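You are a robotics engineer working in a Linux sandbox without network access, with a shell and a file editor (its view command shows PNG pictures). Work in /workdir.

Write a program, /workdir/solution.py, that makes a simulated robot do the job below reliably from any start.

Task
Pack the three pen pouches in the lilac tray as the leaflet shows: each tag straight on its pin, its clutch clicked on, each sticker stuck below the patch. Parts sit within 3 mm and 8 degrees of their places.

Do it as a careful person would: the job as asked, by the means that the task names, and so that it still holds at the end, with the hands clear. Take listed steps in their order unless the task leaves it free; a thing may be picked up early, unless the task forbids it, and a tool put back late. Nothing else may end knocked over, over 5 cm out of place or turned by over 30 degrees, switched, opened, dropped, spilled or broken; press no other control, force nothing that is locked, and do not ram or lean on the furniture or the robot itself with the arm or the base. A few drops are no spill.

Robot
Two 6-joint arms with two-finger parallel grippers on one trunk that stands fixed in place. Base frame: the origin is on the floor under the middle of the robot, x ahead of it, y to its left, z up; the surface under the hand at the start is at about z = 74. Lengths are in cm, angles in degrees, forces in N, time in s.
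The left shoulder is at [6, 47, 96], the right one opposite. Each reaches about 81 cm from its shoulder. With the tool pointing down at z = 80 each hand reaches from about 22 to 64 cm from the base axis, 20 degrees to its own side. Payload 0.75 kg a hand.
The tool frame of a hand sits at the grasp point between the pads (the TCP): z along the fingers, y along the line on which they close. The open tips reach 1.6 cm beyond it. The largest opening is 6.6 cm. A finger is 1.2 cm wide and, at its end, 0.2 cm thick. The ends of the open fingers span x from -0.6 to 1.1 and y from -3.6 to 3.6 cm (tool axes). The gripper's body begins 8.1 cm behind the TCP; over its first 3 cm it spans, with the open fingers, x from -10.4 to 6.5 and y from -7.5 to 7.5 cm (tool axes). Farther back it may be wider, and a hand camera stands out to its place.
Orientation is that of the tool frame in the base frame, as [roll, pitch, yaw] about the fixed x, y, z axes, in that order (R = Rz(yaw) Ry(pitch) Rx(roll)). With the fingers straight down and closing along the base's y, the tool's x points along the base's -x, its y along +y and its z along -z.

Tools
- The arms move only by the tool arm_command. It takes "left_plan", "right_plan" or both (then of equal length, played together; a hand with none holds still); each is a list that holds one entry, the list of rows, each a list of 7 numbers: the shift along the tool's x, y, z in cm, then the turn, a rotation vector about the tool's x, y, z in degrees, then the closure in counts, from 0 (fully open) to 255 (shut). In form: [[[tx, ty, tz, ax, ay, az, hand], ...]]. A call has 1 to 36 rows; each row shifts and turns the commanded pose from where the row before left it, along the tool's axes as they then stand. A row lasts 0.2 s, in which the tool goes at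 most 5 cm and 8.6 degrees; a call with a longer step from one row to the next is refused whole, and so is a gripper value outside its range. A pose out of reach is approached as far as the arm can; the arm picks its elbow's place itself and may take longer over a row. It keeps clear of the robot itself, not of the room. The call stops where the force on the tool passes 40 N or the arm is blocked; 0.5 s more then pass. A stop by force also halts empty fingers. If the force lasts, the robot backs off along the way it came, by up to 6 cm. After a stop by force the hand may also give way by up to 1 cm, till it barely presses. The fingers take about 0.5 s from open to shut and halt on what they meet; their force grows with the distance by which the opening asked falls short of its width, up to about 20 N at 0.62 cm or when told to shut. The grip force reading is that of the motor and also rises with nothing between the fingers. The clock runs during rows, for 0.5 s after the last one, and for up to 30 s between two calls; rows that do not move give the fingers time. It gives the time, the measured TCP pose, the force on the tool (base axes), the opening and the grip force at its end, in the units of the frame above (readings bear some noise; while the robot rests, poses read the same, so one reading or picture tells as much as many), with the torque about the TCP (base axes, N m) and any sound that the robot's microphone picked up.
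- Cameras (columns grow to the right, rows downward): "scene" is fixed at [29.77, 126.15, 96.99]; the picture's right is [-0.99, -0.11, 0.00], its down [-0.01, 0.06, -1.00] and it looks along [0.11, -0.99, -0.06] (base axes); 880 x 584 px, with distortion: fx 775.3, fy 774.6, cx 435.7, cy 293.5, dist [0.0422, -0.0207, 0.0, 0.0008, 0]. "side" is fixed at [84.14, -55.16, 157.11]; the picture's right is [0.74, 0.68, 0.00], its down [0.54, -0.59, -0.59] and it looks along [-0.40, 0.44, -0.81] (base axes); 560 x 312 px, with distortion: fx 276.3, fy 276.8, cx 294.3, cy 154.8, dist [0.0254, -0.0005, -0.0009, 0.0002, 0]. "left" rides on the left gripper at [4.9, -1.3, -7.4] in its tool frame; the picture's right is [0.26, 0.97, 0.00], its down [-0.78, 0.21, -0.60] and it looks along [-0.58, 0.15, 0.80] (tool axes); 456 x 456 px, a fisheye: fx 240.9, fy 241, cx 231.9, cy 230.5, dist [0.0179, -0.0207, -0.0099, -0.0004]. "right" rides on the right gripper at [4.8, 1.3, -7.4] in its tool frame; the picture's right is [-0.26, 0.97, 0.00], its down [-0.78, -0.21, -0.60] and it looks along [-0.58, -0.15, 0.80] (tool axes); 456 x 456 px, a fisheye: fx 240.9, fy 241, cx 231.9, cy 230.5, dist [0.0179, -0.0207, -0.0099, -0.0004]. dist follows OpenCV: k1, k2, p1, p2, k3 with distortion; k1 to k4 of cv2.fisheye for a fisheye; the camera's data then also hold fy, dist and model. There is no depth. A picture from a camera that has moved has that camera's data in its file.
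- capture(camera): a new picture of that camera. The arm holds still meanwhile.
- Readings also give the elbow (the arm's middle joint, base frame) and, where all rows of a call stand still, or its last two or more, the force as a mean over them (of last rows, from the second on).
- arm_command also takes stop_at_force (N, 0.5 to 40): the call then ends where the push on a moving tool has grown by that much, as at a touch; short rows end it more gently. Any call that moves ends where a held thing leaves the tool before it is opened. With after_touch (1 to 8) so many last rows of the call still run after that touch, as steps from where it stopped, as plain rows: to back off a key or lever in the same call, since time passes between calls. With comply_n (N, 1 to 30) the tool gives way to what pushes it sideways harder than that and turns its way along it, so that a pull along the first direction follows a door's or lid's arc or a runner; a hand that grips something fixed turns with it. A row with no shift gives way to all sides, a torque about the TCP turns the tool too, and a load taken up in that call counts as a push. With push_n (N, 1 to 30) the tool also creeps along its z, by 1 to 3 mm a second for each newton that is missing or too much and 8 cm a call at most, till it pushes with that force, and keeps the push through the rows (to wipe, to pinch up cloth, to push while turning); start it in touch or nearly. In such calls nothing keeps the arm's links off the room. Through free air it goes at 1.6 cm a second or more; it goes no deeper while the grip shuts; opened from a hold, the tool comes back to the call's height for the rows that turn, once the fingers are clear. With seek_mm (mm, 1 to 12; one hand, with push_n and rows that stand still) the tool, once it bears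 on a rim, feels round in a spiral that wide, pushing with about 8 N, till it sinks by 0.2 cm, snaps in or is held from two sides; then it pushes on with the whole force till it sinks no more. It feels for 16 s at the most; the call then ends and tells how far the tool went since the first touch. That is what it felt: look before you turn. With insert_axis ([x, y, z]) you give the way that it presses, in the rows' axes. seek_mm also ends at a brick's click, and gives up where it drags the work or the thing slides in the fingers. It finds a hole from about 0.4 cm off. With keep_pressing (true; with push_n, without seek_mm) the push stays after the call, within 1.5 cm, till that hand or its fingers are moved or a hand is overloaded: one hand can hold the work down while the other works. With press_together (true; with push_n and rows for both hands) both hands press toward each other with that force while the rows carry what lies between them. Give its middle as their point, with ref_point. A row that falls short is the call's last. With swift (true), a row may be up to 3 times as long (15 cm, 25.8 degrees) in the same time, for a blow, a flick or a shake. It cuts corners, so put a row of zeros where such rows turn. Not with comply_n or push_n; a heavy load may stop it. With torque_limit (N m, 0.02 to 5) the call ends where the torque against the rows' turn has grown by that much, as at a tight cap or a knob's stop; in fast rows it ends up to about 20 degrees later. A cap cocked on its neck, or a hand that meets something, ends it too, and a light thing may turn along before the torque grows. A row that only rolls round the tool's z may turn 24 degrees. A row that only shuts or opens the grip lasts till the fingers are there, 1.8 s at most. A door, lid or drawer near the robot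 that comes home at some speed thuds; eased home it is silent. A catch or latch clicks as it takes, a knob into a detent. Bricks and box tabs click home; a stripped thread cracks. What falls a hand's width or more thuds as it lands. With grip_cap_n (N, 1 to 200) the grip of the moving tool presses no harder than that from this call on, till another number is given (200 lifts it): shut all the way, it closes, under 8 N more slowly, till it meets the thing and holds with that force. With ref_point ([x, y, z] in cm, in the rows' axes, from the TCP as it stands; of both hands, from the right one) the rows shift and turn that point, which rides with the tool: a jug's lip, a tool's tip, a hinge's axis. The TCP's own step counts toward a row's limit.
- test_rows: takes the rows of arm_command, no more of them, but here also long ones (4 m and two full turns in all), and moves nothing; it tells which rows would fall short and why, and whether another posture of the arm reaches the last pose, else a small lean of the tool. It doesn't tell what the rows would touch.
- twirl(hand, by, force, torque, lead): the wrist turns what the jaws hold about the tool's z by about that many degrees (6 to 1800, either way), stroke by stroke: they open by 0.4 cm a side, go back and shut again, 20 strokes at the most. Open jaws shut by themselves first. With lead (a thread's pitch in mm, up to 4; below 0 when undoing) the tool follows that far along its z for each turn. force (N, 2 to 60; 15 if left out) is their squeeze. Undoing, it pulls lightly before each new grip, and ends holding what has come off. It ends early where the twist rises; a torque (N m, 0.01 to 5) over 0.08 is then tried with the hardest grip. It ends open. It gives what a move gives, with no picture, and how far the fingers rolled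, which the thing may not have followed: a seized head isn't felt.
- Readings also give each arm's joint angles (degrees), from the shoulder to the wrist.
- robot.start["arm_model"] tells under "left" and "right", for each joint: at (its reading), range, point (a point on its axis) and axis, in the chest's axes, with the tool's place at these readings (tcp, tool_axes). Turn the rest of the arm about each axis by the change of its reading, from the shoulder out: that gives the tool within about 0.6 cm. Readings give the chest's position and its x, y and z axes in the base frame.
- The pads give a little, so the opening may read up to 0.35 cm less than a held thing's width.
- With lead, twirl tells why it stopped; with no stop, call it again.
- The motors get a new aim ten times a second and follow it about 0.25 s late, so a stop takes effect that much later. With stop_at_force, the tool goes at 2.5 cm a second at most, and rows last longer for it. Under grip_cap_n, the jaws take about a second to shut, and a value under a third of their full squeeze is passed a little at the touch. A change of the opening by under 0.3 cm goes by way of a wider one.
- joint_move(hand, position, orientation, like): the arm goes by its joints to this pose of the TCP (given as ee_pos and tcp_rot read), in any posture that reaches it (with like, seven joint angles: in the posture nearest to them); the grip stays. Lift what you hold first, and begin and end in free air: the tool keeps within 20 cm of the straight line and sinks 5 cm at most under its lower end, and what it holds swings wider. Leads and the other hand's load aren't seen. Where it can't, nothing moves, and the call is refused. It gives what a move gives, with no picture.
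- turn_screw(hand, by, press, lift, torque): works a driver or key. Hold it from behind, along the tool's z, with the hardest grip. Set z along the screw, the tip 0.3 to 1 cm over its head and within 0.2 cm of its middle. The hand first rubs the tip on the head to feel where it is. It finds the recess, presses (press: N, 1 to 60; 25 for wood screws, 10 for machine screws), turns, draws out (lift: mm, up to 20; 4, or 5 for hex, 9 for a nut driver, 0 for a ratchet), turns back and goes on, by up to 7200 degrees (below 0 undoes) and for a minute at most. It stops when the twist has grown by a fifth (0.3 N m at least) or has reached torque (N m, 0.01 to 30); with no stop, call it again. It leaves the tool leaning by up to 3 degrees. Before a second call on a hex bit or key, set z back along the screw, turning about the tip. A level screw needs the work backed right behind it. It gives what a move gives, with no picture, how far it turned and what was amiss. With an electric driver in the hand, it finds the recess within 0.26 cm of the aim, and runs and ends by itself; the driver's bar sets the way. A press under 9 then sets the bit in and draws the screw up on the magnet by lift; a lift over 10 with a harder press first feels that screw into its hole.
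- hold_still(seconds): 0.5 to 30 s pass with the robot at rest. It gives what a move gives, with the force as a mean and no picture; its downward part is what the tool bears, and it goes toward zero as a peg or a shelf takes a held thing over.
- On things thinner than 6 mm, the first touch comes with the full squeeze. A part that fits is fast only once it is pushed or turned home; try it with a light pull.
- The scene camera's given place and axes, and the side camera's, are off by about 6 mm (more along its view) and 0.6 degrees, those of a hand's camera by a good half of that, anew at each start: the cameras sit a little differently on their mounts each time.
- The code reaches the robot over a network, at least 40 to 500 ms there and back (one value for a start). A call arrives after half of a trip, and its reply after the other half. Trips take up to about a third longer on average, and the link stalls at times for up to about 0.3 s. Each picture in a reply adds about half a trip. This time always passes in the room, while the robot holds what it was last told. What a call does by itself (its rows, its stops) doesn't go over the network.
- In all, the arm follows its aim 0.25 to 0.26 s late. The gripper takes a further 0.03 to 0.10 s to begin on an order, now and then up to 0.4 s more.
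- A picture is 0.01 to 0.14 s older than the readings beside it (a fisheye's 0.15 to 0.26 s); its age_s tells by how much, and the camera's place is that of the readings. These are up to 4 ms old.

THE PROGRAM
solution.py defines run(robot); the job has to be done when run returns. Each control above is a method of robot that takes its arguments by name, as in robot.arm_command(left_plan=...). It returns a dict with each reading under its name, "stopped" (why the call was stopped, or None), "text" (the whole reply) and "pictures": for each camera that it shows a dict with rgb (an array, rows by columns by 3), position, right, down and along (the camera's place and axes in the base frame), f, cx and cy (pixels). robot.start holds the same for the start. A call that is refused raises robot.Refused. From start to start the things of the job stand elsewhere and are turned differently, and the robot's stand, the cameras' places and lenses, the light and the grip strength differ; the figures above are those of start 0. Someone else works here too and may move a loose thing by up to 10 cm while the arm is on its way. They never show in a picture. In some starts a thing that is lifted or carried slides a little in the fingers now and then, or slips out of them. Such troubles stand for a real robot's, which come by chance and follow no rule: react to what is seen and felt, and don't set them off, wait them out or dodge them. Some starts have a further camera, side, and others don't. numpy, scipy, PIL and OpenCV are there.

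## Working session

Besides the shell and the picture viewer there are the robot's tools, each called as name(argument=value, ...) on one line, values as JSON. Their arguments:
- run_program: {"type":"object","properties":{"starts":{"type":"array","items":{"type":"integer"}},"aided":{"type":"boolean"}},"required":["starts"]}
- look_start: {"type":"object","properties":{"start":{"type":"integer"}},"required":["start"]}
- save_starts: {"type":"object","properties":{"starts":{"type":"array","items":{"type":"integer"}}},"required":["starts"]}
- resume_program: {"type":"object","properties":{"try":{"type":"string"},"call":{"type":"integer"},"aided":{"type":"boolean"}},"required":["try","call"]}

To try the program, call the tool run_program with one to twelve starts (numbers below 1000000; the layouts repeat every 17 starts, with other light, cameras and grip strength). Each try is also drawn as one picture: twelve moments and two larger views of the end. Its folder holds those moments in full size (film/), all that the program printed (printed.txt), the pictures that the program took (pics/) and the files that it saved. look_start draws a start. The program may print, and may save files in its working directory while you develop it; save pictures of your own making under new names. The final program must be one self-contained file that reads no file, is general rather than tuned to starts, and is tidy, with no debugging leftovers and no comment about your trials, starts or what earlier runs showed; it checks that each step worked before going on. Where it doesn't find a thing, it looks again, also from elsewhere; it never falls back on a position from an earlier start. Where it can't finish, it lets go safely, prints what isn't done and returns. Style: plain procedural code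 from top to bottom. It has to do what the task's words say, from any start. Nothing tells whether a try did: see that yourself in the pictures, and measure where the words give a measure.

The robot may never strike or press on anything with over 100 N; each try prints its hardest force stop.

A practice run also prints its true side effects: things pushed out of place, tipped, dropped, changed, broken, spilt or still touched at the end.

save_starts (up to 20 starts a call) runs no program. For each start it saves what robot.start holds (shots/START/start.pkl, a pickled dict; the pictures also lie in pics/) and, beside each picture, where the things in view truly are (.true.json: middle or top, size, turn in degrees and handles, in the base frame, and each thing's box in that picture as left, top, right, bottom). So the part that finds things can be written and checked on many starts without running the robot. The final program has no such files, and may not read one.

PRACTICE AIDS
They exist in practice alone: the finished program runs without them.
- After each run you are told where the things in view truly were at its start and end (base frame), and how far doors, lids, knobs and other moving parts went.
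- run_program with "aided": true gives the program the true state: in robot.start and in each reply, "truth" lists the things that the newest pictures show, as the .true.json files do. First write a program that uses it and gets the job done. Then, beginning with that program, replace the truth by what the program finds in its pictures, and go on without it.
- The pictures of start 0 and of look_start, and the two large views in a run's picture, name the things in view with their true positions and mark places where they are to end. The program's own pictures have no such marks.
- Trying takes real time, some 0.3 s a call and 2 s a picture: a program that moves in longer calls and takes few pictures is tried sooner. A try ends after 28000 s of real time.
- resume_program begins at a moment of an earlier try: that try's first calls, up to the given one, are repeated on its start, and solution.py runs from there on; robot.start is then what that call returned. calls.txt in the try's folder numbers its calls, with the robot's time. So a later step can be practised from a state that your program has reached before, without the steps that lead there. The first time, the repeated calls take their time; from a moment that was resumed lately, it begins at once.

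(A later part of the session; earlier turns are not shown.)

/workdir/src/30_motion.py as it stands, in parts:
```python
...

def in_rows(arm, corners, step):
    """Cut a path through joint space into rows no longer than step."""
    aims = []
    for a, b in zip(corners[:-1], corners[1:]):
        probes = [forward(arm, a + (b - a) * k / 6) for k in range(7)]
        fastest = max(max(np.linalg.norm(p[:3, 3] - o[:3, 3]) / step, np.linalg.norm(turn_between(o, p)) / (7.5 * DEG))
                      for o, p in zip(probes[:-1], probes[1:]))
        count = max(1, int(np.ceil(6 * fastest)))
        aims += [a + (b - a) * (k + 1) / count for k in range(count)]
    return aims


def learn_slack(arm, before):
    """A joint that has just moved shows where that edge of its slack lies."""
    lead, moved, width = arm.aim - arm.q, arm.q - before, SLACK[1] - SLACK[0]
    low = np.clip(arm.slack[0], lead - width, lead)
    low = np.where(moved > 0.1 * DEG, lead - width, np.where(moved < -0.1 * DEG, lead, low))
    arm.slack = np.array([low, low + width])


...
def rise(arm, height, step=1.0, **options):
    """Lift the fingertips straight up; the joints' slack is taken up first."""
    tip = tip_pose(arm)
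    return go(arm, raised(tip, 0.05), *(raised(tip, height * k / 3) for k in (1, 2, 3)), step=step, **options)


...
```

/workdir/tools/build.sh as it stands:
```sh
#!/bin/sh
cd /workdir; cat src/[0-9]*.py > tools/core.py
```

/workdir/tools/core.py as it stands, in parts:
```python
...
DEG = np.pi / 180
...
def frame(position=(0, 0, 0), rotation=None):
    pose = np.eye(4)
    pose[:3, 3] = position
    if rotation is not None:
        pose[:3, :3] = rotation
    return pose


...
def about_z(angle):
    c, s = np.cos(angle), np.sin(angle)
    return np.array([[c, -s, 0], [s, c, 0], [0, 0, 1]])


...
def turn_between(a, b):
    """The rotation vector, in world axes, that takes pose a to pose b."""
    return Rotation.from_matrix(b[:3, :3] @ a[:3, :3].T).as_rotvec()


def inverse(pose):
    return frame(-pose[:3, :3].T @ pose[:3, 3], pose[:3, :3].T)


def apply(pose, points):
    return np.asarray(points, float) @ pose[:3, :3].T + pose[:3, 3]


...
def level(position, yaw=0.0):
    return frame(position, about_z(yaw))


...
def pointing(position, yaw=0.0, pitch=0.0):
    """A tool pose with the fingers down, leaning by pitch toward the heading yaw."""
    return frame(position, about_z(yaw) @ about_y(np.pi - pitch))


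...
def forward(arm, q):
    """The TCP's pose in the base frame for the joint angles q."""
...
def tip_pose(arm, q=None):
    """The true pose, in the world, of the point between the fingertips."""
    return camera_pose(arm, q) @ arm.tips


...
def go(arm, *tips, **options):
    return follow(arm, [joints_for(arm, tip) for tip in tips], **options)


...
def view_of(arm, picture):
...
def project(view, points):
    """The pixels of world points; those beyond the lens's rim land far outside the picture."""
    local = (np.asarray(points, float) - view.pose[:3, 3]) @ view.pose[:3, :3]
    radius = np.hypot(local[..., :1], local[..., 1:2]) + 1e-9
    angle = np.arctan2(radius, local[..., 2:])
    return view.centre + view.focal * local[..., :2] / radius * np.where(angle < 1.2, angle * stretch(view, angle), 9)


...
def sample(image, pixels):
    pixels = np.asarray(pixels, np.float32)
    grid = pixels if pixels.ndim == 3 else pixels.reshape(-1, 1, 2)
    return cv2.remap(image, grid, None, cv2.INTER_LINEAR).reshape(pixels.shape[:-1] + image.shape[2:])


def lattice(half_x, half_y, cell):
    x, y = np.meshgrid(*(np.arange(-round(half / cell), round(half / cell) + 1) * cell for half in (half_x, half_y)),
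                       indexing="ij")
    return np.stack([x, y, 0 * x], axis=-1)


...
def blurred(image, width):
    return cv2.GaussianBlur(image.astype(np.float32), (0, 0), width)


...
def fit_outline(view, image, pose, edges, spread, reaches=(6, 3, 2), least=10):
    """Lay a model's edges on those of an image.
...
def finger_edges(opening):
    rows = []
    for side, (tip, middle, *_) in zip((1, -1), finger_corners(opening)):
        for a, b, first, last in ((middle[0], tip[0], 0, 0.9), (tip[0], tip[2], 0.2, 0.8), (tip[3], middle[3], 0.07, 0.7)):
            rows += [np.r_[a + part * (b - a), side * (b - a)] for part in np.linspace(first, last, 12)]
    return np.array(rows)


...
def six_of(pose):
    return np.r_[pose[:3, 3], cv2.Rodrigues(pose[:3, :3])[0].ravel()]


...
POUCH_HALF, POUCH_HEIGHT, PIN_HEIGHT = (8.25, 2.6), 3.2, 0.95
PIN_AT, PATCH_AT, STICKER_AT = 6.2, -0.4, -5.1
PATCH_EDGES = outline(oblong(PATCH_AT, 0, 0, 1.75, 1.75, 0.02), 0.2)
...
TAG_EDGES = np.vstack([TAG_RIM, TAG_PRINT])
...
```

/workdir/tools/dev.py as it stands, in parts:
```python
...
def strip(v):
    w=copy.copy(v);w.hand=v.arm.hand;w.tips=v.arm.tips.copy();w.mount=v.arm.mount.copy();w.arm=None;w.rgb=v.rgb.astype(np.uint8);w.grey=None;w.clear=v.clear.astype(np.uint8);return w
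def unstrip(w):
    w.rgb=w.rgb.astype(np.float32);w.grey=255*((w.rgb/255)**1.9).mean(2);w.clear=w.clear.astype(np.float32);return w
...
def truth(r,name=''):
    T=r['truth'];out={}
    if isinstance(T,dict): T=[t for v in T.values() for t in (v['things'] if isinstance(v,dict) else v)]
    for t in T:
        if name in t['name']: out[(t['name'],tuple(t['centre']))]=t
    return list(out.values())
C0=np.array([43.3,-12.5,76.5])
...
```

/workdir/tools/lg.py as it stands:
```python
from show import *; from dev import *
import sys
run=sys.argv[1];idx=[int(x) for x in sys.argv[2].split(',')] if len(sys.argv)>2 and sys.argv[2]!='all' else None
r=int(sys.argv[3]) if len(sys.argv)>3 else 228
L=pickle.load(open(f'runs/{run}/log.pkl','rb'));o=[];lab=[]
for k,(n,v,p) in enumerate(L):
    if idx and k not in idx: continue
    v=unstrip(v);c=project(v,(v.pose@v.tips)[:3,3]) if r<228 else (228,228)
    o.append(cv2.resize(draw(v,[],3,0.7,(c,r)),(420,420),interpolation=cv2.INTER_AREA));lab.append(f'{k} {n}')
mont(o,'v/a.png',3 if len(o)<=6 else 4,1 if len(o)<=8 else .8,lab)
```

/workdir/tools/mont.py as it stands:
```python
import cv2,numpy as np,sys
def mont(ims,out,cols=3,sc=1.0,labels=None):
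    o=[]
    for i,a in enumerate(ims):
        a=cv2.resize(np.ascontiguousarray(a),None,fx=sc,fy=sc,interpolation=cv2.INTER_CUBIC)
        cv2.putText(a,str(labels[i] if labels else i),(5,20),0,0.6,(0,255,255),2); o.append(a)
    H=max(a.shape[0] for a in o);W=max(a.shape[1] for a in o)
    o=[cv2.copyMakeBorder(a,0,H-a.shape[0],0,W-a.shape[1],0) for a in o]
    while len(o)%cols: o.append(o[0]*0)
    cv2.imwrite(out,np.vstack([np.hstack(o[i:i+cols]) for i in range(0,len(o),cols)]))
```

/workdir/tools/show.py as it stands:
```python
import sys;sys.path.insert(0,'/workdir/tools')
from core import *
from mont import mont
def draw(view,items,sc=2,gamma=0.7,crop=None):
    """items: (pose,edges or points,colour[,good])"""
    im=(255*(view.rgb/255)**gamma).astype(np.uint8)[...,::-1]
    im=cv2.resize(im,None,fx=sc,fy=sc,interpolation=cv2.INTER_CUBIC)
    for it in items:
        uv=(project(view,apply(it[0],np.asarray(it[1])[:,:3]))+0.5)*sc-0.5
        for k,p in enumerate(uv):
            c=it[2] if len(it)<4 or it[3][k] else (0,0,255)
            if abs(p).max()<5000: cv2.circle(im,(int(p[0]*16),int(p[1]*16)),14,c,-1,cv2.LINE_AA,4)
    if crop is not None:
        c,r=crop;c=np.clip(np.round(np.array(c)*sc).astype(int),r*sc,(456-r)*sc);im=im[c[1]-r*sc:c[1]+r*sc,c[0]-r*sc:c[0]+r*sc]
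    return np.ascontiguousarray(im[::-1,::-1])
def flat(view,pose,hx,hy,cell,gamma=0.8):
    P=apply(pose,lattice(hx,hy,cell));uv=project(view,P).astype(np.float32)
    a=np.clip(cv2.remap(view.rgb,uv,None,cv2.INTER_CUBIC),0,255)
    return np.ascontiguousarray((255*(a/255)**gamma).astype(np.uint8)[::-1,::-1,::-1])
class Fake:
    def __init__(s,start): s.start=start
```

resume_program(try="017_start0", call=69, aided=true)

```text
start 0: the program ran to its end; ended at 193 s after 35 calls; force stops 0; side effects: none; picture: runs/018_start0/film.png
truly, at the start (base frame, cm): black pen pouch middle [42.1, 14.0, 77.0], turned -88.0 degrees; small hang tag middle [35.9, -31.5, 76.2], turned -87.0 degrees; domed sticker middle [35.9, -46.1, 76.3], turned -90.0 degrees; blue pen pouch middle [42.5, 5.5, 77.0], turned -91.0 degrees; small hang tag middle [42.5, -31.5, 76.2], turned -94.0 degrees; domed sticker middle [42.5, -46.1, 76.3], turned -90.0 degrees; red pen pouch middle [47.0, 30.0, 76.1], turned -83.0 degrees; small hang tag middle [49.1, -31.5, 76.2], turned -88.0 degrees; domed sticker middle [49.1, -46.1, 76.3], turned -90.0 degrees; pin clutch middle [45.8, -39.8, 75.5], turned 151.0 degrees; pin clutch middle [31.9, -47.5, 75.5], turned 128.0 degrees; pin clutch middle [59.0, -52.7, 74.6], turned -105.0 degrees; lilac packing tray middle [43.3, -12.5, 75.7], turned -90.0 degrees; green work board middle [42.5, -12.5, 75.0], turned -90.0 degrees
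truly, at the end (base frame, cm): black pen pouch middle [42.1, 14.0, 77.0], turned -88.0 degrees; small hang tag middle [35.9, -31.5, 76.2], turned -87.0 degrees; domed sticker middle [35.9, -46.1, 76.3], turned -90.0 degrees; blue pen pouch middle [43.5, -12.4, 77.4], turned -90.0 degrees; small hang tag middle [48.4, -12.2, 79.2], turned -91.0 degrees; domed sticker middle [42.5, -46.1, 76.3], turned -90.0 degrees; red pen pouch middle [47.0, 30.0, 76.1], turned -83.0 degrees; small hang tag middle [49.1, -31.5, 76.2], turned -88.0 degrees; domed sticker middle [49.1, -46.1, 76.3], turned -90.0 degrees; pin clutch middle [45.8, -39.8, 75.5], turned 151.0 degrees; pin clutch middle [31.9, -47.5, 75.5], turned 128.0 degrees; pin clutch middle [59.0, -52.7, 74.6], turned -105.0 degrees; lilac packing tray middle [43.3, -12.5, 75.7], turned -90.0 degrees; green work board middle [42.5, -12.5, 75.0], turned -90.0 degrees; tagging leaflet middle [76.0, -7.2, 87.3], turned -101.0 degrees; blue work board middle [53.0, -12.5, 53.1], turned -90.0 degrees
9.   -0.3] {'yaw': -88.0, 'tilt': 0, 'foot_top_z': [76.1, 76.2]}
   T tagging leaflet [32.7  5.3 10.8] {'yaw': -101.0, 'tilt': 0, 'foot_top_z': [74.0, 100.5]}
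lower tip [5.17 0.29 3.33] lead [-0.25  0.34  0.18 -0.58 -0.12  0.06] F [1.46 1.13 3.37] open 3.94 ff 19.7 None []
[-0.06 -0.01 -1.24]
lower tip [5.2  0.28 3.05] lead [-0.22  0.32  0.25 -0.59 -0.17  0.02] F [0.86 1.57 3.47] open 3.94 ff 19.5 None []
[-0.09 -0.   -0.96]
   T small hang tag [ -7.4 -19.   -0.3] {'yaw': -87.0, 'tilt': 0, 'foot_top_z': [76.1, 76.2]}
   T small hang tag [5.  0.3 3.4] {'yaw': -91.0, 'tilt': 2, 'foot_top_z': [79.8, 80.1]}
   T small hang tag [  5.8 -19.   -0.3] {'yaw': -88.0, 'tilt': 0, 'foot_top_z': [76.1, 76.2]}
   T tagging leaflet [32.7  5.3 10.8] {'yaw': -101.0, 'tilt': 0, 'foot_top_z': [74.0, 100.5]}
lower tip [5.2  0.27 2.73] lead [-0.21  0.3   0.26 -0.6  -0.2   0.08] F [1.28 1.42 3.3 ] open 3.94 ff 20.0 None []
[-0.09  0.01 -0.64]
lower tip [5.25 0.29 2.66] lead [-0.2   0.52  0.27 -0.6  -0.26  0.09] F [0.42 1.18 6.36] open 3.94 ff 19.3 None []
[-0.14 -0.01 -0.57]
   T small hang tag [ -7.4 -19.   -0.3] {'yaw': -87.0, 'tilt': 0, 'foot_top_z': [76.1, 76.2]}
   T small hang tag [5.  0.3 3. ] {'yaw': -91.0, 'tilt': 2, 'foot_top_z': [79.4, 79.7]}
   T small hang tag [  5.8 -19.   -0.3] {'yaw': -88.0, 'tilt': 0, 'foot_top_z': [76.1, 76.2]}
   T tagging leaflet [32.7  5.3 10.8] {'yaw': -101.0, 'tilt': 0, 'foot_top_z': [74.0, 100.5]}
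open tip [5.24 0.27 2.38] lead [-0.18  0.24  0.27 -0.63 -0.1   0.11] F [0.43 1.06 3.43] open 5.04 ff 0.1 None []
   T small hang tag [ -7.4 -19.   -0.3] {'yaw': -87.0, 'tilt': 0, 'foot_top_z': [76.1, 76.2]}
   T small hang tag [5.1 0.3 2.7] {'yaw': -91.0, 'tilt': 14, 'foot_top_z': [78.5, 79.9]}
   T small hang tag [  5.8 -19.   -0.3] {'yaw': -88.0, 'tilt': 0, 'foot_top_z': [76.1, 76.2]}
   T tagging leaflet [32.7  5.3 10.8] {'yaw': -101.0, 'tilt': 0, 'foot_top_z': [74.0, 100.5]}
lifted tip [4.95 0.17 4.6 ] lead [ 0.22 -1.79  0.07 -0.58 -0.43  0.23] F [ 0.62 -0.1  -5.37] open 5.04 ff 0.2 None []
   T blue pen pouch [0.2 0.1 0.9] {'yaw': -90.0, 'tilt': 0, 'foot_top_z': [75.3, 79.4]}
   T small hang tag [ -7.4 -19.   -0.3] {'yaw': -87.0, 'tilt': 0, 'foot_top_z': [76.1, 76.2]}
   T small hang tag [5.1 0.3 2.7] {'yaw': -91.0, 'tilt': 14, 'foot_top_z': [78.5, 79.9]}
   T small hang tag [  5.8 -19.   -0.3] {'yaw': -88.0, 'tilt': 0, 'foot_top_z': [76.1, 76.2]}
   T tagging leaflet [32.7  5.3 10.8] {'yaw': -101.0, 'tilt': 0, 'foot_top_z': [74.0, 100.5]}
```

```bash
cd /workdir; R=$(ls runs | tail -1); echo $R; head -22 runs/$R/printed.txt | cut -c1-170; python3 tools/lg.py $R all 150
```

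```text
018_start0
rise tip [-0.27 -0.58  6.23] lead [ 0.3  -0.84 -0.64 -0.42  0.24 -0.17] F [-0.17 -0.66 -5.76] open 6.6 ff 0.2 None []
patch [ 0.16  0.09  1.98 -0.01  0.04 -0.32] 1.0
patch [ 0.31 -0.16  2.03 -0.   -0.    0.17] 0.3142857142857143
patch [ 0.3   0.21  2.11  0.05 -0.01 -0.37] 1.0
tag [ -0.83 -19.06  -0.32   0.11  -0.71  -3.92] 0.9956521739130435
True
homed tip [ -0.91 -19.06   0.17] lead [-0.36  0.26  0.11 -1.27 -0.03  0.32] F [-0.69  0.7   3.03] open 5.38 ff 0.2 None []
down tip [ -0.87 -19.07  -0.74] lead [-0.34  0.25  0.18 -1.25 -0.08  0.41] F [-0.68 -0.24  3.1 ] open 5.38 ff 0.0 None []
shut tip [ -0.92 -19.03  -0.72] lead [-0.41  0.27  0.19 -1.25 -0.18  0.43] F [-1.76 -0.17  4.05] open 3.94 ff 20.0 None []
   T small hang tag [ -7.4 -19.   -0.3] {'yaw': -87.0, 'tilt': 0, 'foot_top_z': [76.1, 76.2]}
   T small hang tag [ -1.1 -19.   -0.3] {'yaw': -94.0, 'tilt': 1, 'foot_top_z': [76.1, 76.3]}
   T small hang tag [  5.8 -19.   -0.3] {'yaw': -88.0, 'tilt': 0, 'foot_top_z': [76.1, 76.2]}
   T tagging leaflet [32.7  5.3 10.8] {'yaw': -101.0, 'tilt': 0, 'foot_top_z': [74.0, 100.5]}
lifted tip [ -1.17 -18.78   2.05] lead [ 0.05 -0.77 -0.78 -1.17  0.37  0.62] F [ 0.53  0.5  -5.55] open 3.94 ff 19.6 None []
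   T small hang tag [ -7.4 -19.   -0.3] {'yaw': -87.0, 'tilt': 0, 'foot_top_z': [76.1, 76.2]}
   T small hang tag [ -1.4 -18.7   2.5] {'yaw': -93.0, 'tilt': 1, 'foot_top_z': [78.9, 79.1]}
   T small hang tag [  5.8 -19.   -0.3] {'yaw': -88.0, 'tilt': 0, 'foot_top_z': [76.1, 76.2]}
   T tagging leaflet [32.7  5.3 10.8] {'yaw': -101.0, 'tilt': 0, 'foot_top_z': [74.0, 100.5]}
held [ -1.08 -18.88   1.99  -1.66  -1.64  -3.32] 0.35096153846153844 [ 0.02 -0.08 -0.46 -1.73 -2.24  0.1 ]
over pin tip [ 5.52 -0.02  5.41] lead [-0.28  0.55 -0.12 -0.52  0.3   0.1 ] F [1.03 1.12 3.1 ] open 3.94 ff 19.9 None []
True
homed tip [5.16 0.28 3.59] lead [-0.25  0.31  0.16 -0.58 -0.11  0.06] F [1.05 1.31 3.36] open 3.94 ff 19.7 None []
```

View /workdir/v/a.png

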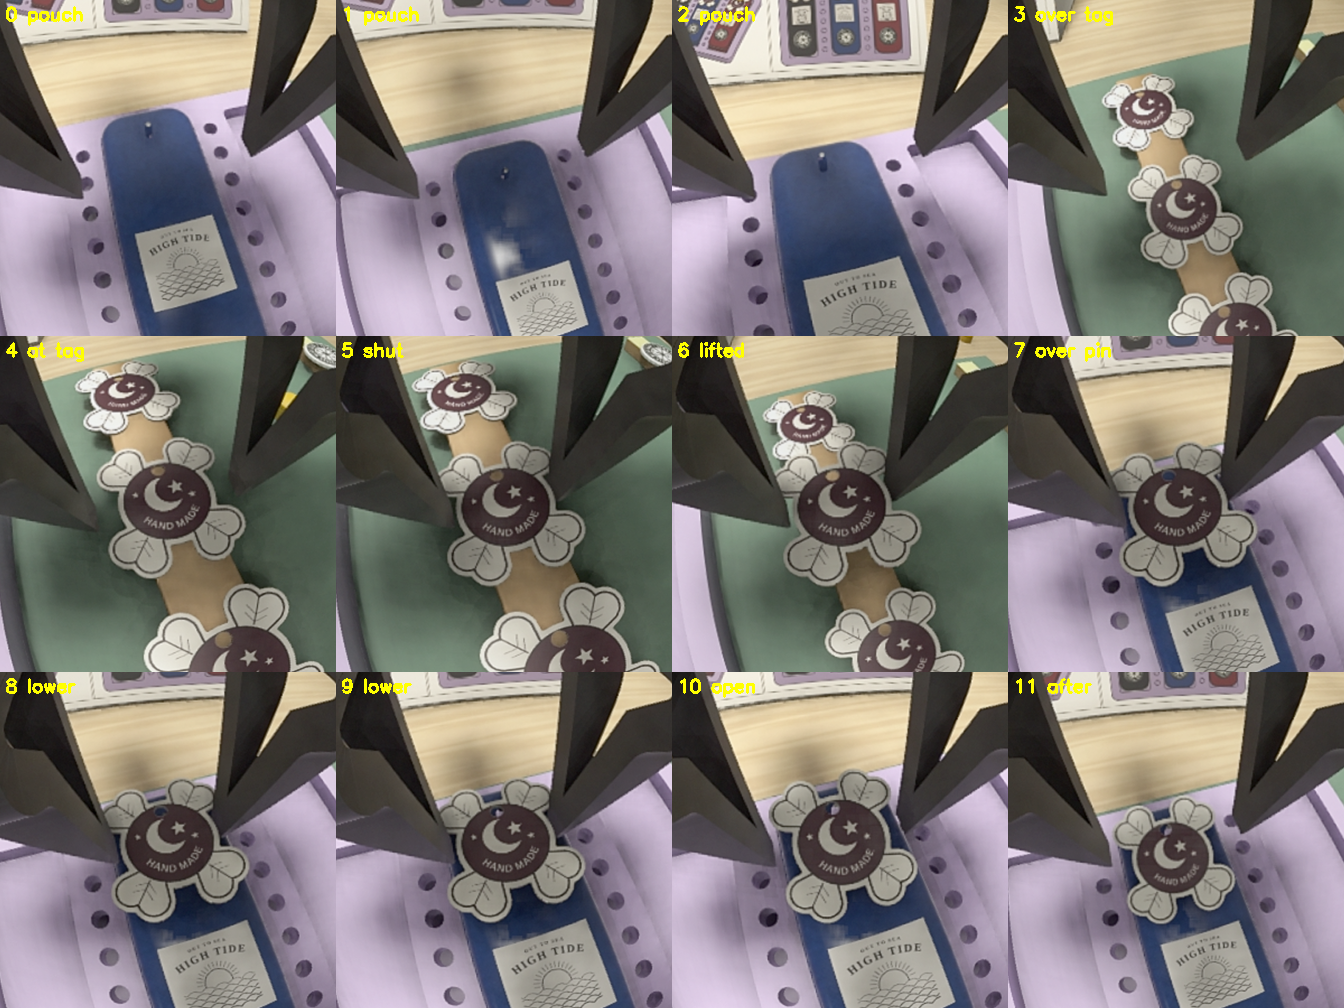

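```bash
cd /workdir; cat > tools/t4.py <<'E'
from show import *; from dev import *
L=pickle.load(open(f'runs/018_start0/log.pkl','rb'));o=[]
for k,p in((4,(-.8,-19,-.3)),(5,(-1.1,-19,-.3)),(6,(-1.4,-18.7,2.5)),(9,(5,.3,3.05))):
    n,v,_=L[k];v=unstrip(v);T=level(p,-3*DEG)
    f=fit_outline(v,v.grey,T,TAG_EDGES,[.5,.5,.3,.1,.1,.1],(8,4,2,2))
    tip=v.pose@v.tips
    print(k,six_of(f.pose)*[1,1,1,57,57,57],f.share,six_of(inverse(tip@pointing((0,0,0)))@f.pose)*[1,1,1,57,57,57],v.opening)
    o.append(draw(v,[(f.pose,TAG_EDGES,(0,255,0),f.good),(tip,finger_edges(v.opening),(255,255,0))],4,0.6,(project(v,p),95)))
mont(o,'v/a.png',2,1)
E
python3 tools/t4.py
```

```text
4 [ -0.84 -19.08  -0.35   0.04  -0.52  -3.99] 0.9826086956521739 [ 0.03  0.01  0.35 -0.72  0.82  0.3 ] 5.38
5 [ -1.15 -19.06  -0.33  -1.28  -0.54  -3.79] 0.9698492462311558 [-0.24 -0.02  0.37 -1.95  0.72  0.33] 3.94
6 [ -1.42 -18.8    2.45  -1.11  -0.12  -3.35] 0.9045226130653267 [-0.24 -0.02  0.37 -1.92  0.6   0.28] 3.94
9 [ 5.02  0.25  3.06 -0.31  0.92 -1.46] 0.8844221105527639 [-0.23 -0.02  0.36 -2.41  0.48  0.02] 3.94
```

View /workdir/v/a.png

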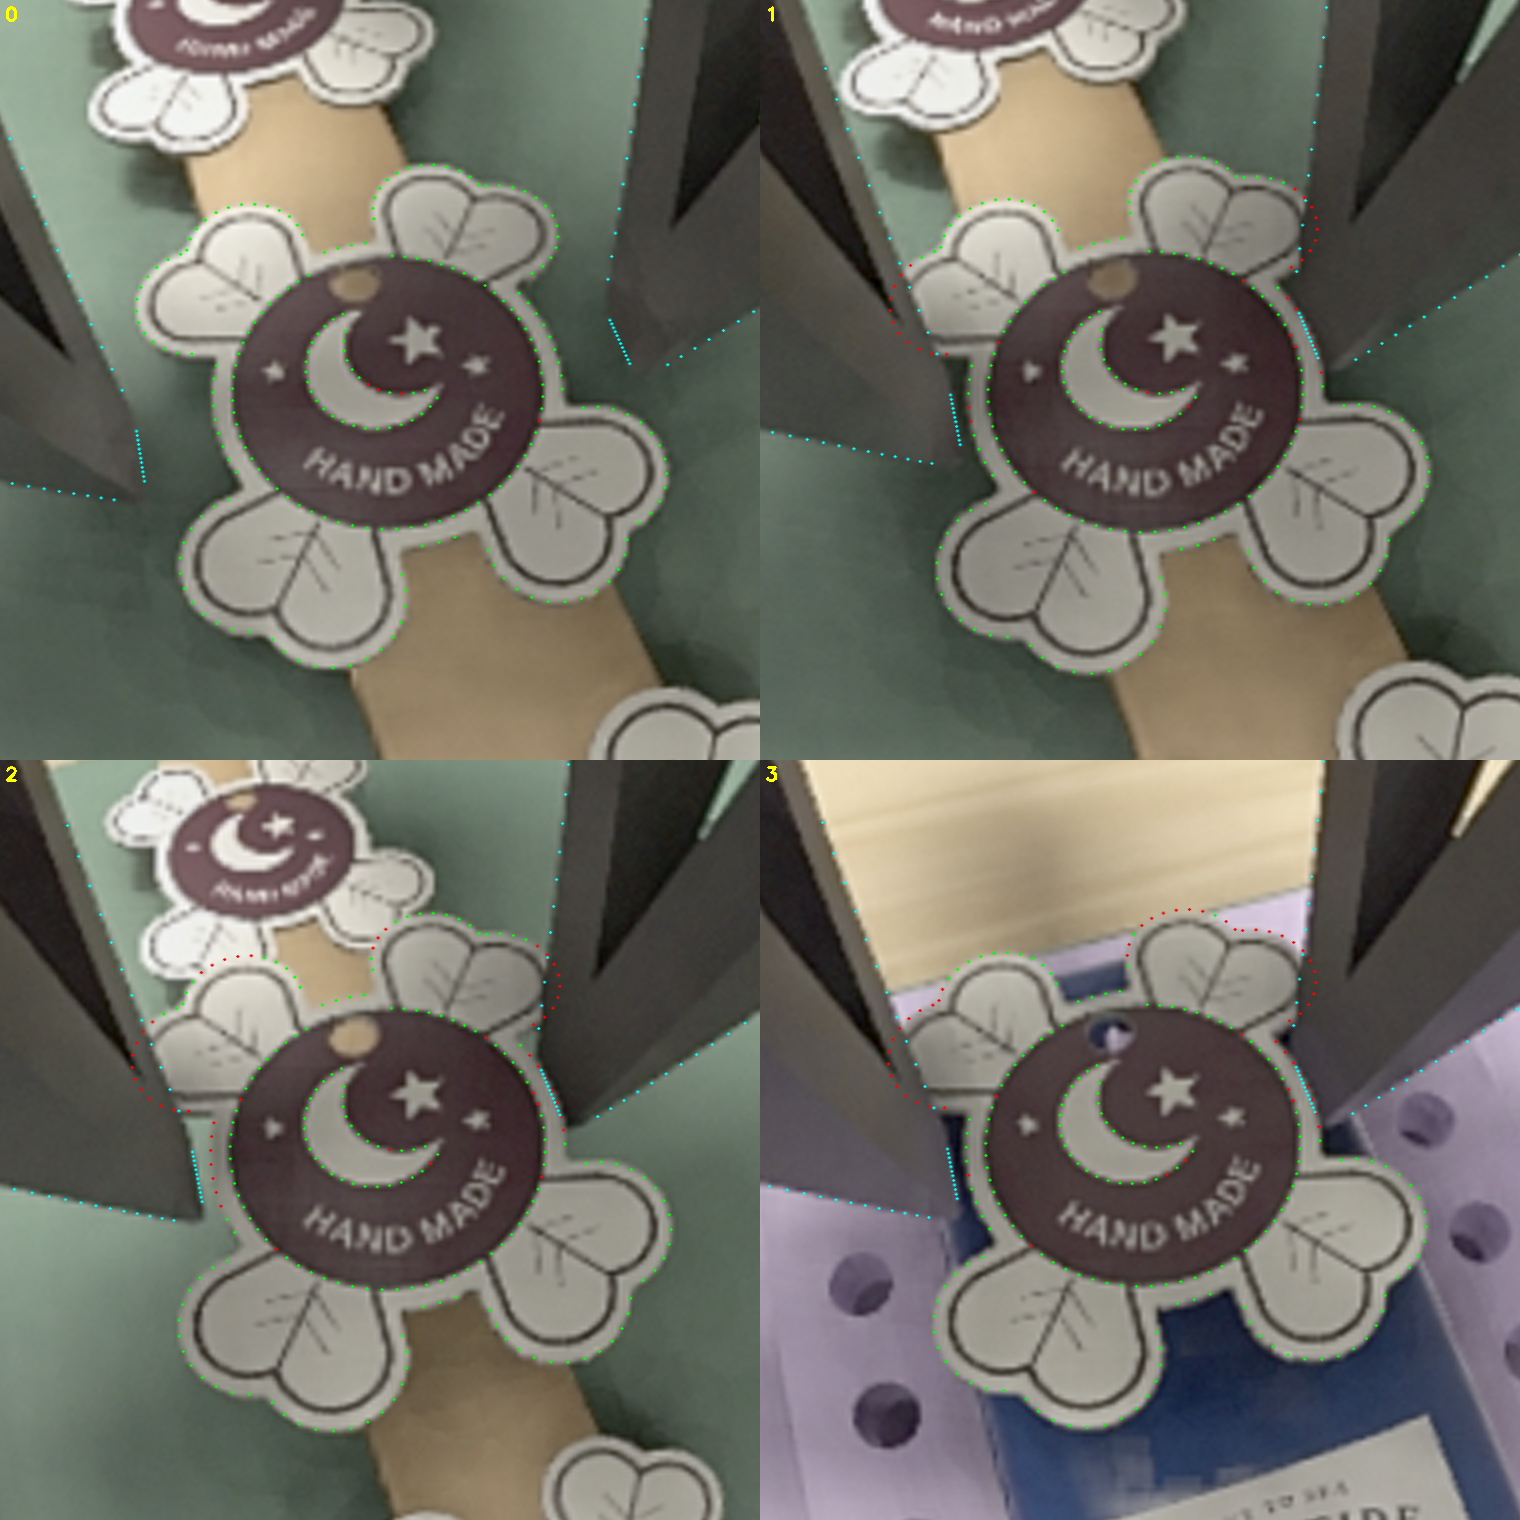

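```bash
cd /workdir; cat >> src/45_edges.py <<'E'
def seek_outline(view, image, pose, edges, reach, yaws=(0,), cell=0.06, step=20):
    """Slide a flat model over the x-y plane of a pose: the best poses first, each with its share of edges."""
    rim = int(np.abs(edges[:, :2]).max() * 1.42 / cell) + 1
    half = np.round(np.broadcast_to(reach, 2) / cell).astype(int)
    pixels = project(view, apply(pose, lattice(*(half + rim) * cell, cell)))
    slopes = np.array(np.gradient(blurred(sample(image, pixels), 1.2))) * 3 * (sample(view.clear, pixels) > 0.9)
    slopes /= np.hypot(step, np.hypot(*slopes))
    scores = []
    for yaw in yaws:
        kernels = np.zeros((2, 2 * rim + 1, 2 * rim + 1), np.float32)
        i, j, _ = np.round(edges[:, :3] @ about_z(yaw).T / cell).astype(int).T + rim
        for kernel, normal in zip(kernels, (edges[:, 3:] @ about_z(yaw + np.pi / 2).T).T):
            np.add.at(kernel, (i, j), normal / len(edges))
        scores.append(sum(cv2.matchTemplate(np.float32(slope), kernel, cv2.TM_CCORR) for slope, kernel in zip(slopes, kernels)))
    best = np.max(scores, axis=0)
    peaks = np.argwhere((best == cv2.dilate(best, np.ones((rim, rim)))) & (best > 0.1))
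    found = [(best[i, j], pose @ level([*(np.array([i, j]) - half) * cell, 0], yaws[np.argmax([s[i, j] for s in scores])]))
             for i, j in peaks]
    return sorted(found, key=lambda each: -each[0])


E
cat >> tools/dev.py <<'E'
class Counted:
    def __init__(s,robot,count): s.r=robot;s.n=count;s.states={};s.arms=None;s.start=robot.start;s.Refused=robot.Refused;s.extra=lambda:None
    def keep(s):
        if s.arms: s.states[s.n]=pickle.dumps({h:{k:v for k,v in vars(a).items() if k not in('robot','other','reply')} for h,a in s.arms.items()})
    def __getattr__(s,name):
        f=getattr(s.r,name)
        def g(**k):
            s.keep();s.n+=1;return f(**k)
        return g
class Lab2(Lab):
    def __init__(s,robot,run,call,c=C0):
        import os
        s.robot=Counted(robot,call);s.log=[];s.c=np.array(c);p=f'/workdir/runs/{run}/'
        D=pickle.loads(pickle.load(open(p+'states.pkl','rb'))[call]) if os.path.exists(p+'states.pkl') else pickle.load(open(p+'arms.pkl','rb'))
        s.arms={h:SimpleNamespace(robot=s.robot,**d) for h,d in D.items()};s.robot.arms=s.arms
    def shot(s,a,name,*names,info=None,near=None):
        r=s.robot.capture(camera=a.hand);v=view_of(a,r['pictures'][a.hand]);near=tip_pose(a)[:3,3] if near is None else near
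        for n in names:
            T=[t for t in truth(r,n) if 'leaflet' not in t['name']]
            if not T: print('   T no',n);continue
            t=min(T,key=lambda t:np.linalg.norm(t['centre']-s.c-near));print('   T',n,np.array(t['centre'])-s.c,'yaw',t['yaw']+90,'tilt',t['tilt'],np.array(t['foot_top_z'])-76.5)
        s.log.append((name,strip(v),dict(info=info,truth=truth(r) if 'truth' in r else None)));return v
    def say(s,a,name):
        T=tip_pose(a);r=a.reply
        extra=[l for l in r['text'].split('\n') if not l.startswith(('left','right','chest','time_s'))]
        print(s.robot.n,name,T[:3,3],'lead',np.round((a.aim-a.q)/DEG,1),'F',np.round(a.force,1),'o',a.opening,r['stopped'] or '',extra or '')
    def end(s):
        s.robot.keep();pickle.dump(s.log,open('log.pkl','wb'));pickle.dump(s.robot.states,open('states.pkl','wb'));print('calls',s.robot.n)
def S(T): return six_of(T)*[1,1,1,57.3,57.3,57.3]
E
sh tools/build.sh
cat > tools/t4.py <<'E'
from show import *; from dev import *
import time
L=pickle.load(open(f'runs/018_start0/log.pkl','rb'));o=[]
for k in (5,6,7,8,9):
    n,v,_=L[k];v=unstrip(v);tip=v.pose@v.tips;T=tip@pointing((0,0,0))@frame((0,0,.3))
    t=time.time();r=seek_outline(v,v.grey,T,TAG_EDGES,1,np.arange(-12,13,3)*DEG);t=time.time()-t
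    f=fit_outline(v,v.grey,r[0][1],TAG_EDGES,[.5,.5,.3,.1,.1,.1],(4,2,2))
    print(k,[round(x[0],2) for x in r],S(inverse(T)@f.pose),f.share,t)
P=[]
for k in (0,1,2,7,8,9,10,11):
    n,v,_=L[k];v=unstrip(v);T=level((0,0,2))
    r=seek_outline(v,v.grey,T,PATCH_EDGES,1,np.arange(-4,5,2)*DEG)
    f=fit_outline(v,v.grey,r[0][1],PATCH_EDGES,[.5,.5,.3,.1,.1,.1],(4,2,2))
    g=fit_outline(v,v.grey,r[0][1],PATCH_EDGES,[.5,.5,0,0,0,.1],(4,2,2))
    print(k,[round(x[0],2) for x in r],S(f.pose),S(g.pose),round(f.share,2),round(f.seen,2))
    if k<3:
        pin=np.array([(PIN_AT,0,0),(PIN_AT,0,PIN_HEIGHT)])
        o.append(draw(v,[(g.pose,pin,(0,255,0))],12,0.6,(project(v,apply(g.pose,pin[0])),22)))
mont(o,'v/a.png',3,1)
E
python3 tools/t4.py
```

```text
5 [np.float32(0.61)] [-0.23 -0.02  0.07 -1.97  0.71  0.33] 0.9698492462311558 0.02118682861328125
6 [np.float32(0.52)] [-0.24 -0.02  0.07 -1.9   0.59  0.29] 0.8944723618090452 0.018961191177368164
7 [np.float32(0.47)] [-0.23 -0.02  0.07 -2.32  0.44  0.15] 0.8535353535353535 0.018662691116333008
8 [np.float32(0.49)] [-0.23 -0.02  0.06 -2.33  0.55  0.07] 0.8636363636363636 0.018534183502197266
9 [np.float32(0.52)] [-0.23 -0.03  0.06 -2.4   0.48  0.03] 0.8844221105527639 0.019193172454833984
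0 [np.float32(0.92)] [ 0.16  0.09  1.98  0.04  0.27 -0.34] [ 0.16  0.09  2.    0.    0.   -0.33] 1.0 1.0
1 [np.float32(0.94)] [-0.36 -0.31  1.43 -0.82  1.04 -0.12] [-0.29 -0.17  2.   -0.    0.   -0.06] 1.0 1.0
2 [np.float32(0.89)] [ 0.3   0.21  2.11  0.17 -0.02 -0.36] [ 0.31  0.2   2.   -0.   -0.   -0.96] 1.0 1.0
7 [np.float32(0.93)] [ 0.15  0.05  1.99  0.04 -0.   -0.39] [ 0.15  0.05  2.    0.   -0.   -0.35] 1.0 1.0
8 [np.float32(0.93)] [ 0.15  0.05  1.99  0.23  0.18 -0.36] [ 0.15  0.05  2.    0.   -0.   -0.35] 1.0 1.0
9 [np.float32(0.94)] [ 0.16  0.07  2.    0.03 -0.1  -0.3 ] [ 0.16  0.07  2.    0.   -0.   -0.31] 1.0 1.0
10 [np.float32(0.95)] [ 0.15  0.08  1.99  0.17 -0.23 -0.26] [ 0.15  0.08  2.    0.   -0.   -0.25] 1.0 1.0
11 [np.float32(0.94)] [ 0.19  0.09  1.99 -0.26  0.61 -0.35] [ 0.18  0.09  2.   -0.    0.   -0.32] 1.0 1.0
```

View /workdir/v/a.png

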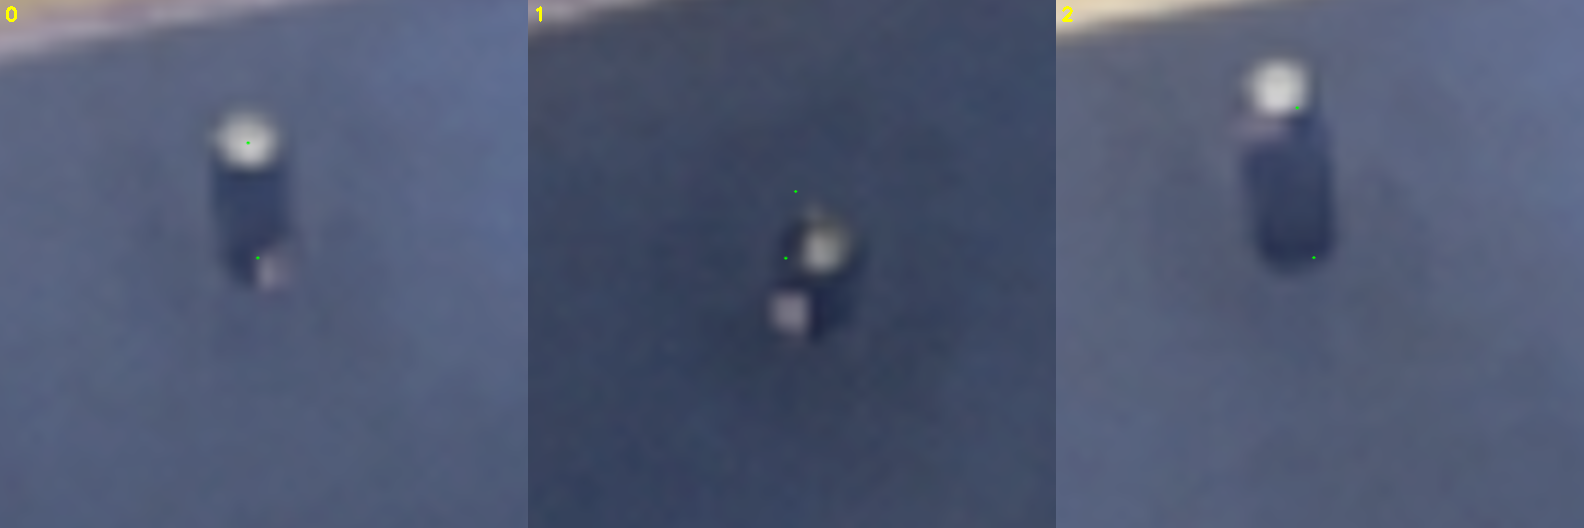

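```bash
cd /workdir; cat > solution.py <<'E'
import sys;sys.path.insert(0,'/workdir/tools')
from dev import *
def patch(v,T=level((0,0,2))):
    r=seek_outline(v,v.grey,T,PATCH_EDGES,1,np.arange(-4,5,2)*DEG)
    return fit_outline(v,v.grey,r[0][1],PATCH_EDGES,[.5,.5,.5,.01,.01,.1],(4,2,2)).pose
def run(robot):
    L=Lab2(robot,'017_start0',69);a=L.arms['right']
    rise(a,3)
    for x,p in((3,0),(5,-10),(6,15),(5,-10)):
        go(a,pointing((x,0,4.5),0,p*DEG));print(p,tip_pose(a)[:3,3])
        for k in range(3):
            v=L.shot(a,'pouch');print('  ',S(patch(v)),tip_pose(a)[:3,3],a.q/DEG)
    L.end()
E
```

```text
(no output)
```

resume_program(try="017_start0", call=69, aided=true)

```text
start 0: the program ran to its end; ended at 152 s after 17 calls; force stops 0; side effects: none; picture: runs/019_start0/film.png
truly, at the start (base frame, cm): black pen pouch middle [42.1, 14.0, 77.0], turned -88.0 degrees; small hang tag middle [35.9, -31.5, 76.2], turned -87.0 degrees; domed sticker middle [35.9, -46.1, 76.3], turned -90.0 degrees; blue pen pouch middle [42.5, 5.5, 77.0], turned -91.0 degrees; small hang tag middle [42.5, -31.5, 76.2], turned -94.0 degrees; domed sticker middle [42.5, -46.1, 76.3], turned -90.0 degrees; red pen pouch middle [47.0, 30.0, 76.1], turned -83.0 degrees; small hang tag middle [49.1, -31.5, 76.2], turned -88.0 degrees; domed sticker middle [49.1, -46.1, 76.3], turned -90.0 degrees; pin clutch middle [45.8, -39.8, 75.5], turned 151.0 degrees; pin clutch middle [31.9, -47.5, 75.5], turned 128.0 degrees; pin clutch middle [59.0, -52.7, 74.6], turned -105.0 degrees; lilac packing tray middle [43.3, -12.5, 75.7], turned -90.0 degrees; green work board middle [42.5, -12.5, 75.0], turned -90.0 degrees
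truly, at the end (base frame, cm): black pen pouch middle [42.1, 14.0, 77.0], turned -89.0 degrees; small hang tag middle [35.9, -31.5, 76.2], turned -87.0 degrees; domed sticker middle [35.9, -46.1, 76.3], turned -90.0 degrees; blue pen pouch middle [43.2, -12.6, 77.4], turned -90.0 degrees; small hang tag middle [42.5, -31.5, 76.2], turned -94.0 degrees; domed sticker middle [42.5, -46.1, 76.3], turned -90.0 degrees; red pen pouch middle [47.0, 30.0, 76.1], turned -83.0 degrees; small hang tag middle [49.1, -31.5, 76.2], turned -88.0 degrees; domed sticker middle [49.1, -46.1, 76.3], turned -90.0 degrees; pin clutch middle [45.8, -39.8, 75.5], turned 151.0 degrees; pin clutch middle [31.9, -47.5, 75.5], turned 129.0 degrees; pin clutch middle [59.0, -52.7, 74.6], turned -105.0 degrees; lilac packing tray middle [43.3, -12.5, 75.7], turned -90.0 degrees; green work board middle [42.5, -12.5, 75.0], turned -90.0 degrees; tagging leaflet middle [76.0, -7.2, 87.3], turned -101.0 degrees; blue work board middle [53.0, -12.5, 53.1], turned -90.0 degrees
0 [ 3.08 -0.02  4.52]
   [ 0.17  0.1   1.99 -0.01  0.04 -0.31] [ 3.11 -0.    4.56] [39.56 47.36 60.78 -1.15 75.66 43.04]
   [ 0.16  0.09  1.99  0.01  0.08 -0.34] [3.11 0.   4.56] [39.56 47.36 60.78 -1.16 75.65 43.04]
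   [ 0.16  0.09  1.99 -0.    0.07 -0.33] [3.11 0.   4.56] [39.56 47.36 60.79 -1.15 75.64 43.04]
-10 [5.41 0.04 4.55]
   [-0.61 -0.5   1.26 -0.02  0.38 -0.35] [5.41 0.04 4.57] [36.   62.92 31.06  4.4  97.36 39.92]
   [-0.18 -0.17  1.59 -0.09  0.2  -0.17] [ 5.34 -0.01  4.43] [35.99 63.01 31.18  4.41 97.41 39.92]
   [ 0.29  0.17  2.    0.03  0.08 -0.2 ] [ 5.31 -0.05  4.37] [35.99 63.03 31.26  4.41 97.43 39.92]
15 [ 4.75 -0.57  3.49]
   [ 0.25  0.23  2.37  0.15 -0.25 -0.07] [ 4.87 -0.47  3.7 ] [ 41.76  42.78  72.42 -12.82  59.35  50.37]
   [-0.14 -0.13  1.96 -0.03  0.04  0.06] [ 4.88 -0.46  3.71] [ 41.76  42.77  72.43 -12.84  59.31  50.39]
   [-0.16 -0.14  1.95 -0.07  0.02  0.03] [ 4.88 -0.45  3.72] [ 41.77  42.76  72.43 -12.84  59.3   50.41]
-10 [5.76 0.32 5.3 ]
   [-0.74 -0.54  1.42 -0.02  0.28  0.03] [5.79 0.32 5.31] [35.99 62.32 30.7   4.43 96.9  39.96]
   [-0.3  -0.24  1.76  0.01  0.23  0.07] [5.7  0.23 5.15] [35.98 62.41 30.86  4.43 97.01 39.96]
   [ 0.02 -0.    2.04  0.   -0.02  0.16] [5.69 0.23 5.14] [35.98 62.41 30.88  4.43 97.02 39.96]
calls 86
```

```bash
cd /workdir; python3 - <<'E'
p='src/30_motion.py';s=open(p).read()
i=s.index('def in_rows');j=s.index('def learn_slack')
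s=s[:i]+'''def in_rows(arm, corners, step):
    """Cut a path through joint space into rows no longer than step, with a soft start and stop."""
    path = np.vstack([corners[:1]] + [np.linspace(a, b, 7)[1:] for a, b in zip(corners[:-1], corners[1:])])
    poses = [forward(arm, q) for q in path]
    needs = [max(np.linalg.norm(b[:3, 3] - a[:3, 3]) / step, np.linalg.norm(turn_between(a, b)) / (7 * DEG),
                 np.abs(change[:3]).max() / (1.5 * step * DEG)) + 1e-6
             for a, b, change in zip(poses[:-1], poses[1:], np.diff(path, axis=0))]
    marks = np.r_[0, np.cumsum(needs)]
    count = int(marks[-1]) + 4
    speeds = np.minimum(1, (np.minimum(np.arange(count), np.arange(count)[::-1]) + 0.5) / 3)
    reached = np.cumsum(speeds) / speeds.sum() * marks[-1]
    return list(np.stack([np.interp(reached, marks, column) for column in path.T], axis=1))


'''+s[j:]
open(p,'w').write(s)
E
sh tools/build.sh
```

```text
(no output)
```

resume_program(try="017_start0", call=69, aided=true)

```text
start 0: the program ran to its end; ended at 159 s after 17 calls; force stops 0; side effects: none; picture: runs/020_start0/film.png
truly, at the start (base frame, cm): black pen pouch middle [42.1, 14.0, 77.0], turned -88.0 degrees; small hang tag middle [35.9, -31.5, 76.2], turned -87.0 degrees; domed sticker middle [35.9, -46.1, 76.3], turned -90.0 degrees; blue pen pouch middle [42.5, 5.5, 77.0], turned -91.0 degrees; small hang tag middle [42.5, -31.5, 76.2], turned -94.0 degrees; domed sticker middle [42.5, -46.1, 76.3], turned -90.0 degrees; red pen pouch middle [47.0, 30.0, 76.1], turned -83.0 degrees; small hang tag middle [49.1, -31.5, 76.2], turned -88.0 degrees; domed sticker middle [49.1, -46.1, 76.3], turned -90.0 degrees; pin clutch middle [45.8, -39.8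, 75.5], turned 151.0 degrees; pin clutch middle [31.9, -47.5, 75.5], turned 128.0 degrees; pin clutch middle [59.0, -52.7, 74.6], turned -105.0 degrees; lilac packing tray middle [43.3, -12.5, 75.7], turned -90.0 degrees; green work board middle [42.5, -12.5, 75.0], turned -90.0 degrees
truly, at the end (base frame, cm): black pen pouch middle [42.1, 14.0, 77.0], turned -89.0 degrees; small hang tag middle [35.9, -31.5, 76.2], turned -87.0 degrees; domed sticker middle [35.9, -46.1, 76.3], turned -90.0 degrees; blue pen pouch middle [43.5, -12.4, 77.4], turned -90.0 degrees; small hang tag middle [42.5, -31.5, 76.2], turned -94.0 degrees; domed sticker middle [42.5, -46.1, 76.3], turned -90.0 degrees; red pen pouch middle [47.0, 30.0, 76.1], turned -83.0 degrees; small hang tag middle [49.1, -31.5, 76.2], turned -88.0 degrees; domed sticker middle [49.1, -46.1, 76.3], turned -90.0 degrees; pin clutch middle [45.8, -39.8, 75.5], turned 151.0 degrees; pin clutch middle [31.9, -47.5, 75.5], turned 129.0 degrees; pin clutch middle [59.0, -52.7, 74.6], turned -105.0 degrees; lilac packing tray middle [43.3, -12.5, 75.7], turned -90.0 degrees; green work board middle [42.5, -12.5, 75.0], turned -90.0 degrees; tagging leaflet middle [76.0, -7.2, 87.3], turned -101.0 degrees; blue work board middle [53.0, -12.5, 53.1], turned -90.0 degrees
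0 [2.98 0.09 4.56]
   [ 0.16  0.09  1.99 -0.01  0.05 -0.36] [3.   0.11 4.6 ] [39.73 47.36 60.7  -1.18 75.79 43.19]
   [ 0.15  0.09  2.    0.04 -0.   -0.32] [3.   0.12 4.6 ] [39.74 47.36 60.7  -1.18 75.79 43.2 ]
   [ 0.16  0.09  1.99  0.01  0.02 -0.38] [3.   0.11 4.6 ] [39.73 47.37 60.69 -1.18 75.79 43.19]
-10 [5.04 0.13 4.49]
   [ 0.3   0.22  2.01 -0.04 -0.08 -0.2 ] [5.06 0.13 4.51] [36.2  61.91 33.19  4.62 96.34 39.82]
   [ 0.3   0.21  2.01 -0.04 -0.12 -0.15] [5.06 0.13 4.51] [36.2  61.91 33.2   4.62 96.33 39.82]
   [ 0.29  0.21  2.01 -0.04 -0.14 -0.17] [5.06 0.13 4.51] [36.2  61.9  33.21  4.62 96.32 39.82]
15 [ 5.96 -0.02  4.2 ]
   [ 0.17  0.06  1.94 -0.06  0.05 -0.27] [ 5.98 -0.02  4.22] [ 41.4   43.9   69.34 -12.83  60.26  50.45]
   [ 0.16  0.06  1.95 -0.03  0.07 -0.27] [ 5.96 -0.02  4.23] [ 41.41  43.87  69.37 -12.84  60.25  50.46]
   [ 0.15  0.06  1.95  0.01  0.07 -0.31] [ 5.96 -0.03  4.23] [ 41.41  43.86  69.39 -12.84  60.24  50.46]
-10 [ 5.16 -0.04  4.77]
   [ 0.3   0.2   2.03  0.03 -0.02 -0.25] [ 5.19 -0.05  4.81] [36.11 61.82 32.77  4.27 96.87 40.02]
   [ 0.31  0.2   2.03  0.03 -0.   -0.26] [ 5.19 -0.05  4.81] [36.11 61.82 32.78  4.26 96.87 40.01]
   [ 0.31  0.19  2.04  0.01 -0.02 -0.25] [ 5.2  -0.06  4.81] [36.1  61.81 32.79  4.27 96.86 40.01]
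calls 86
```

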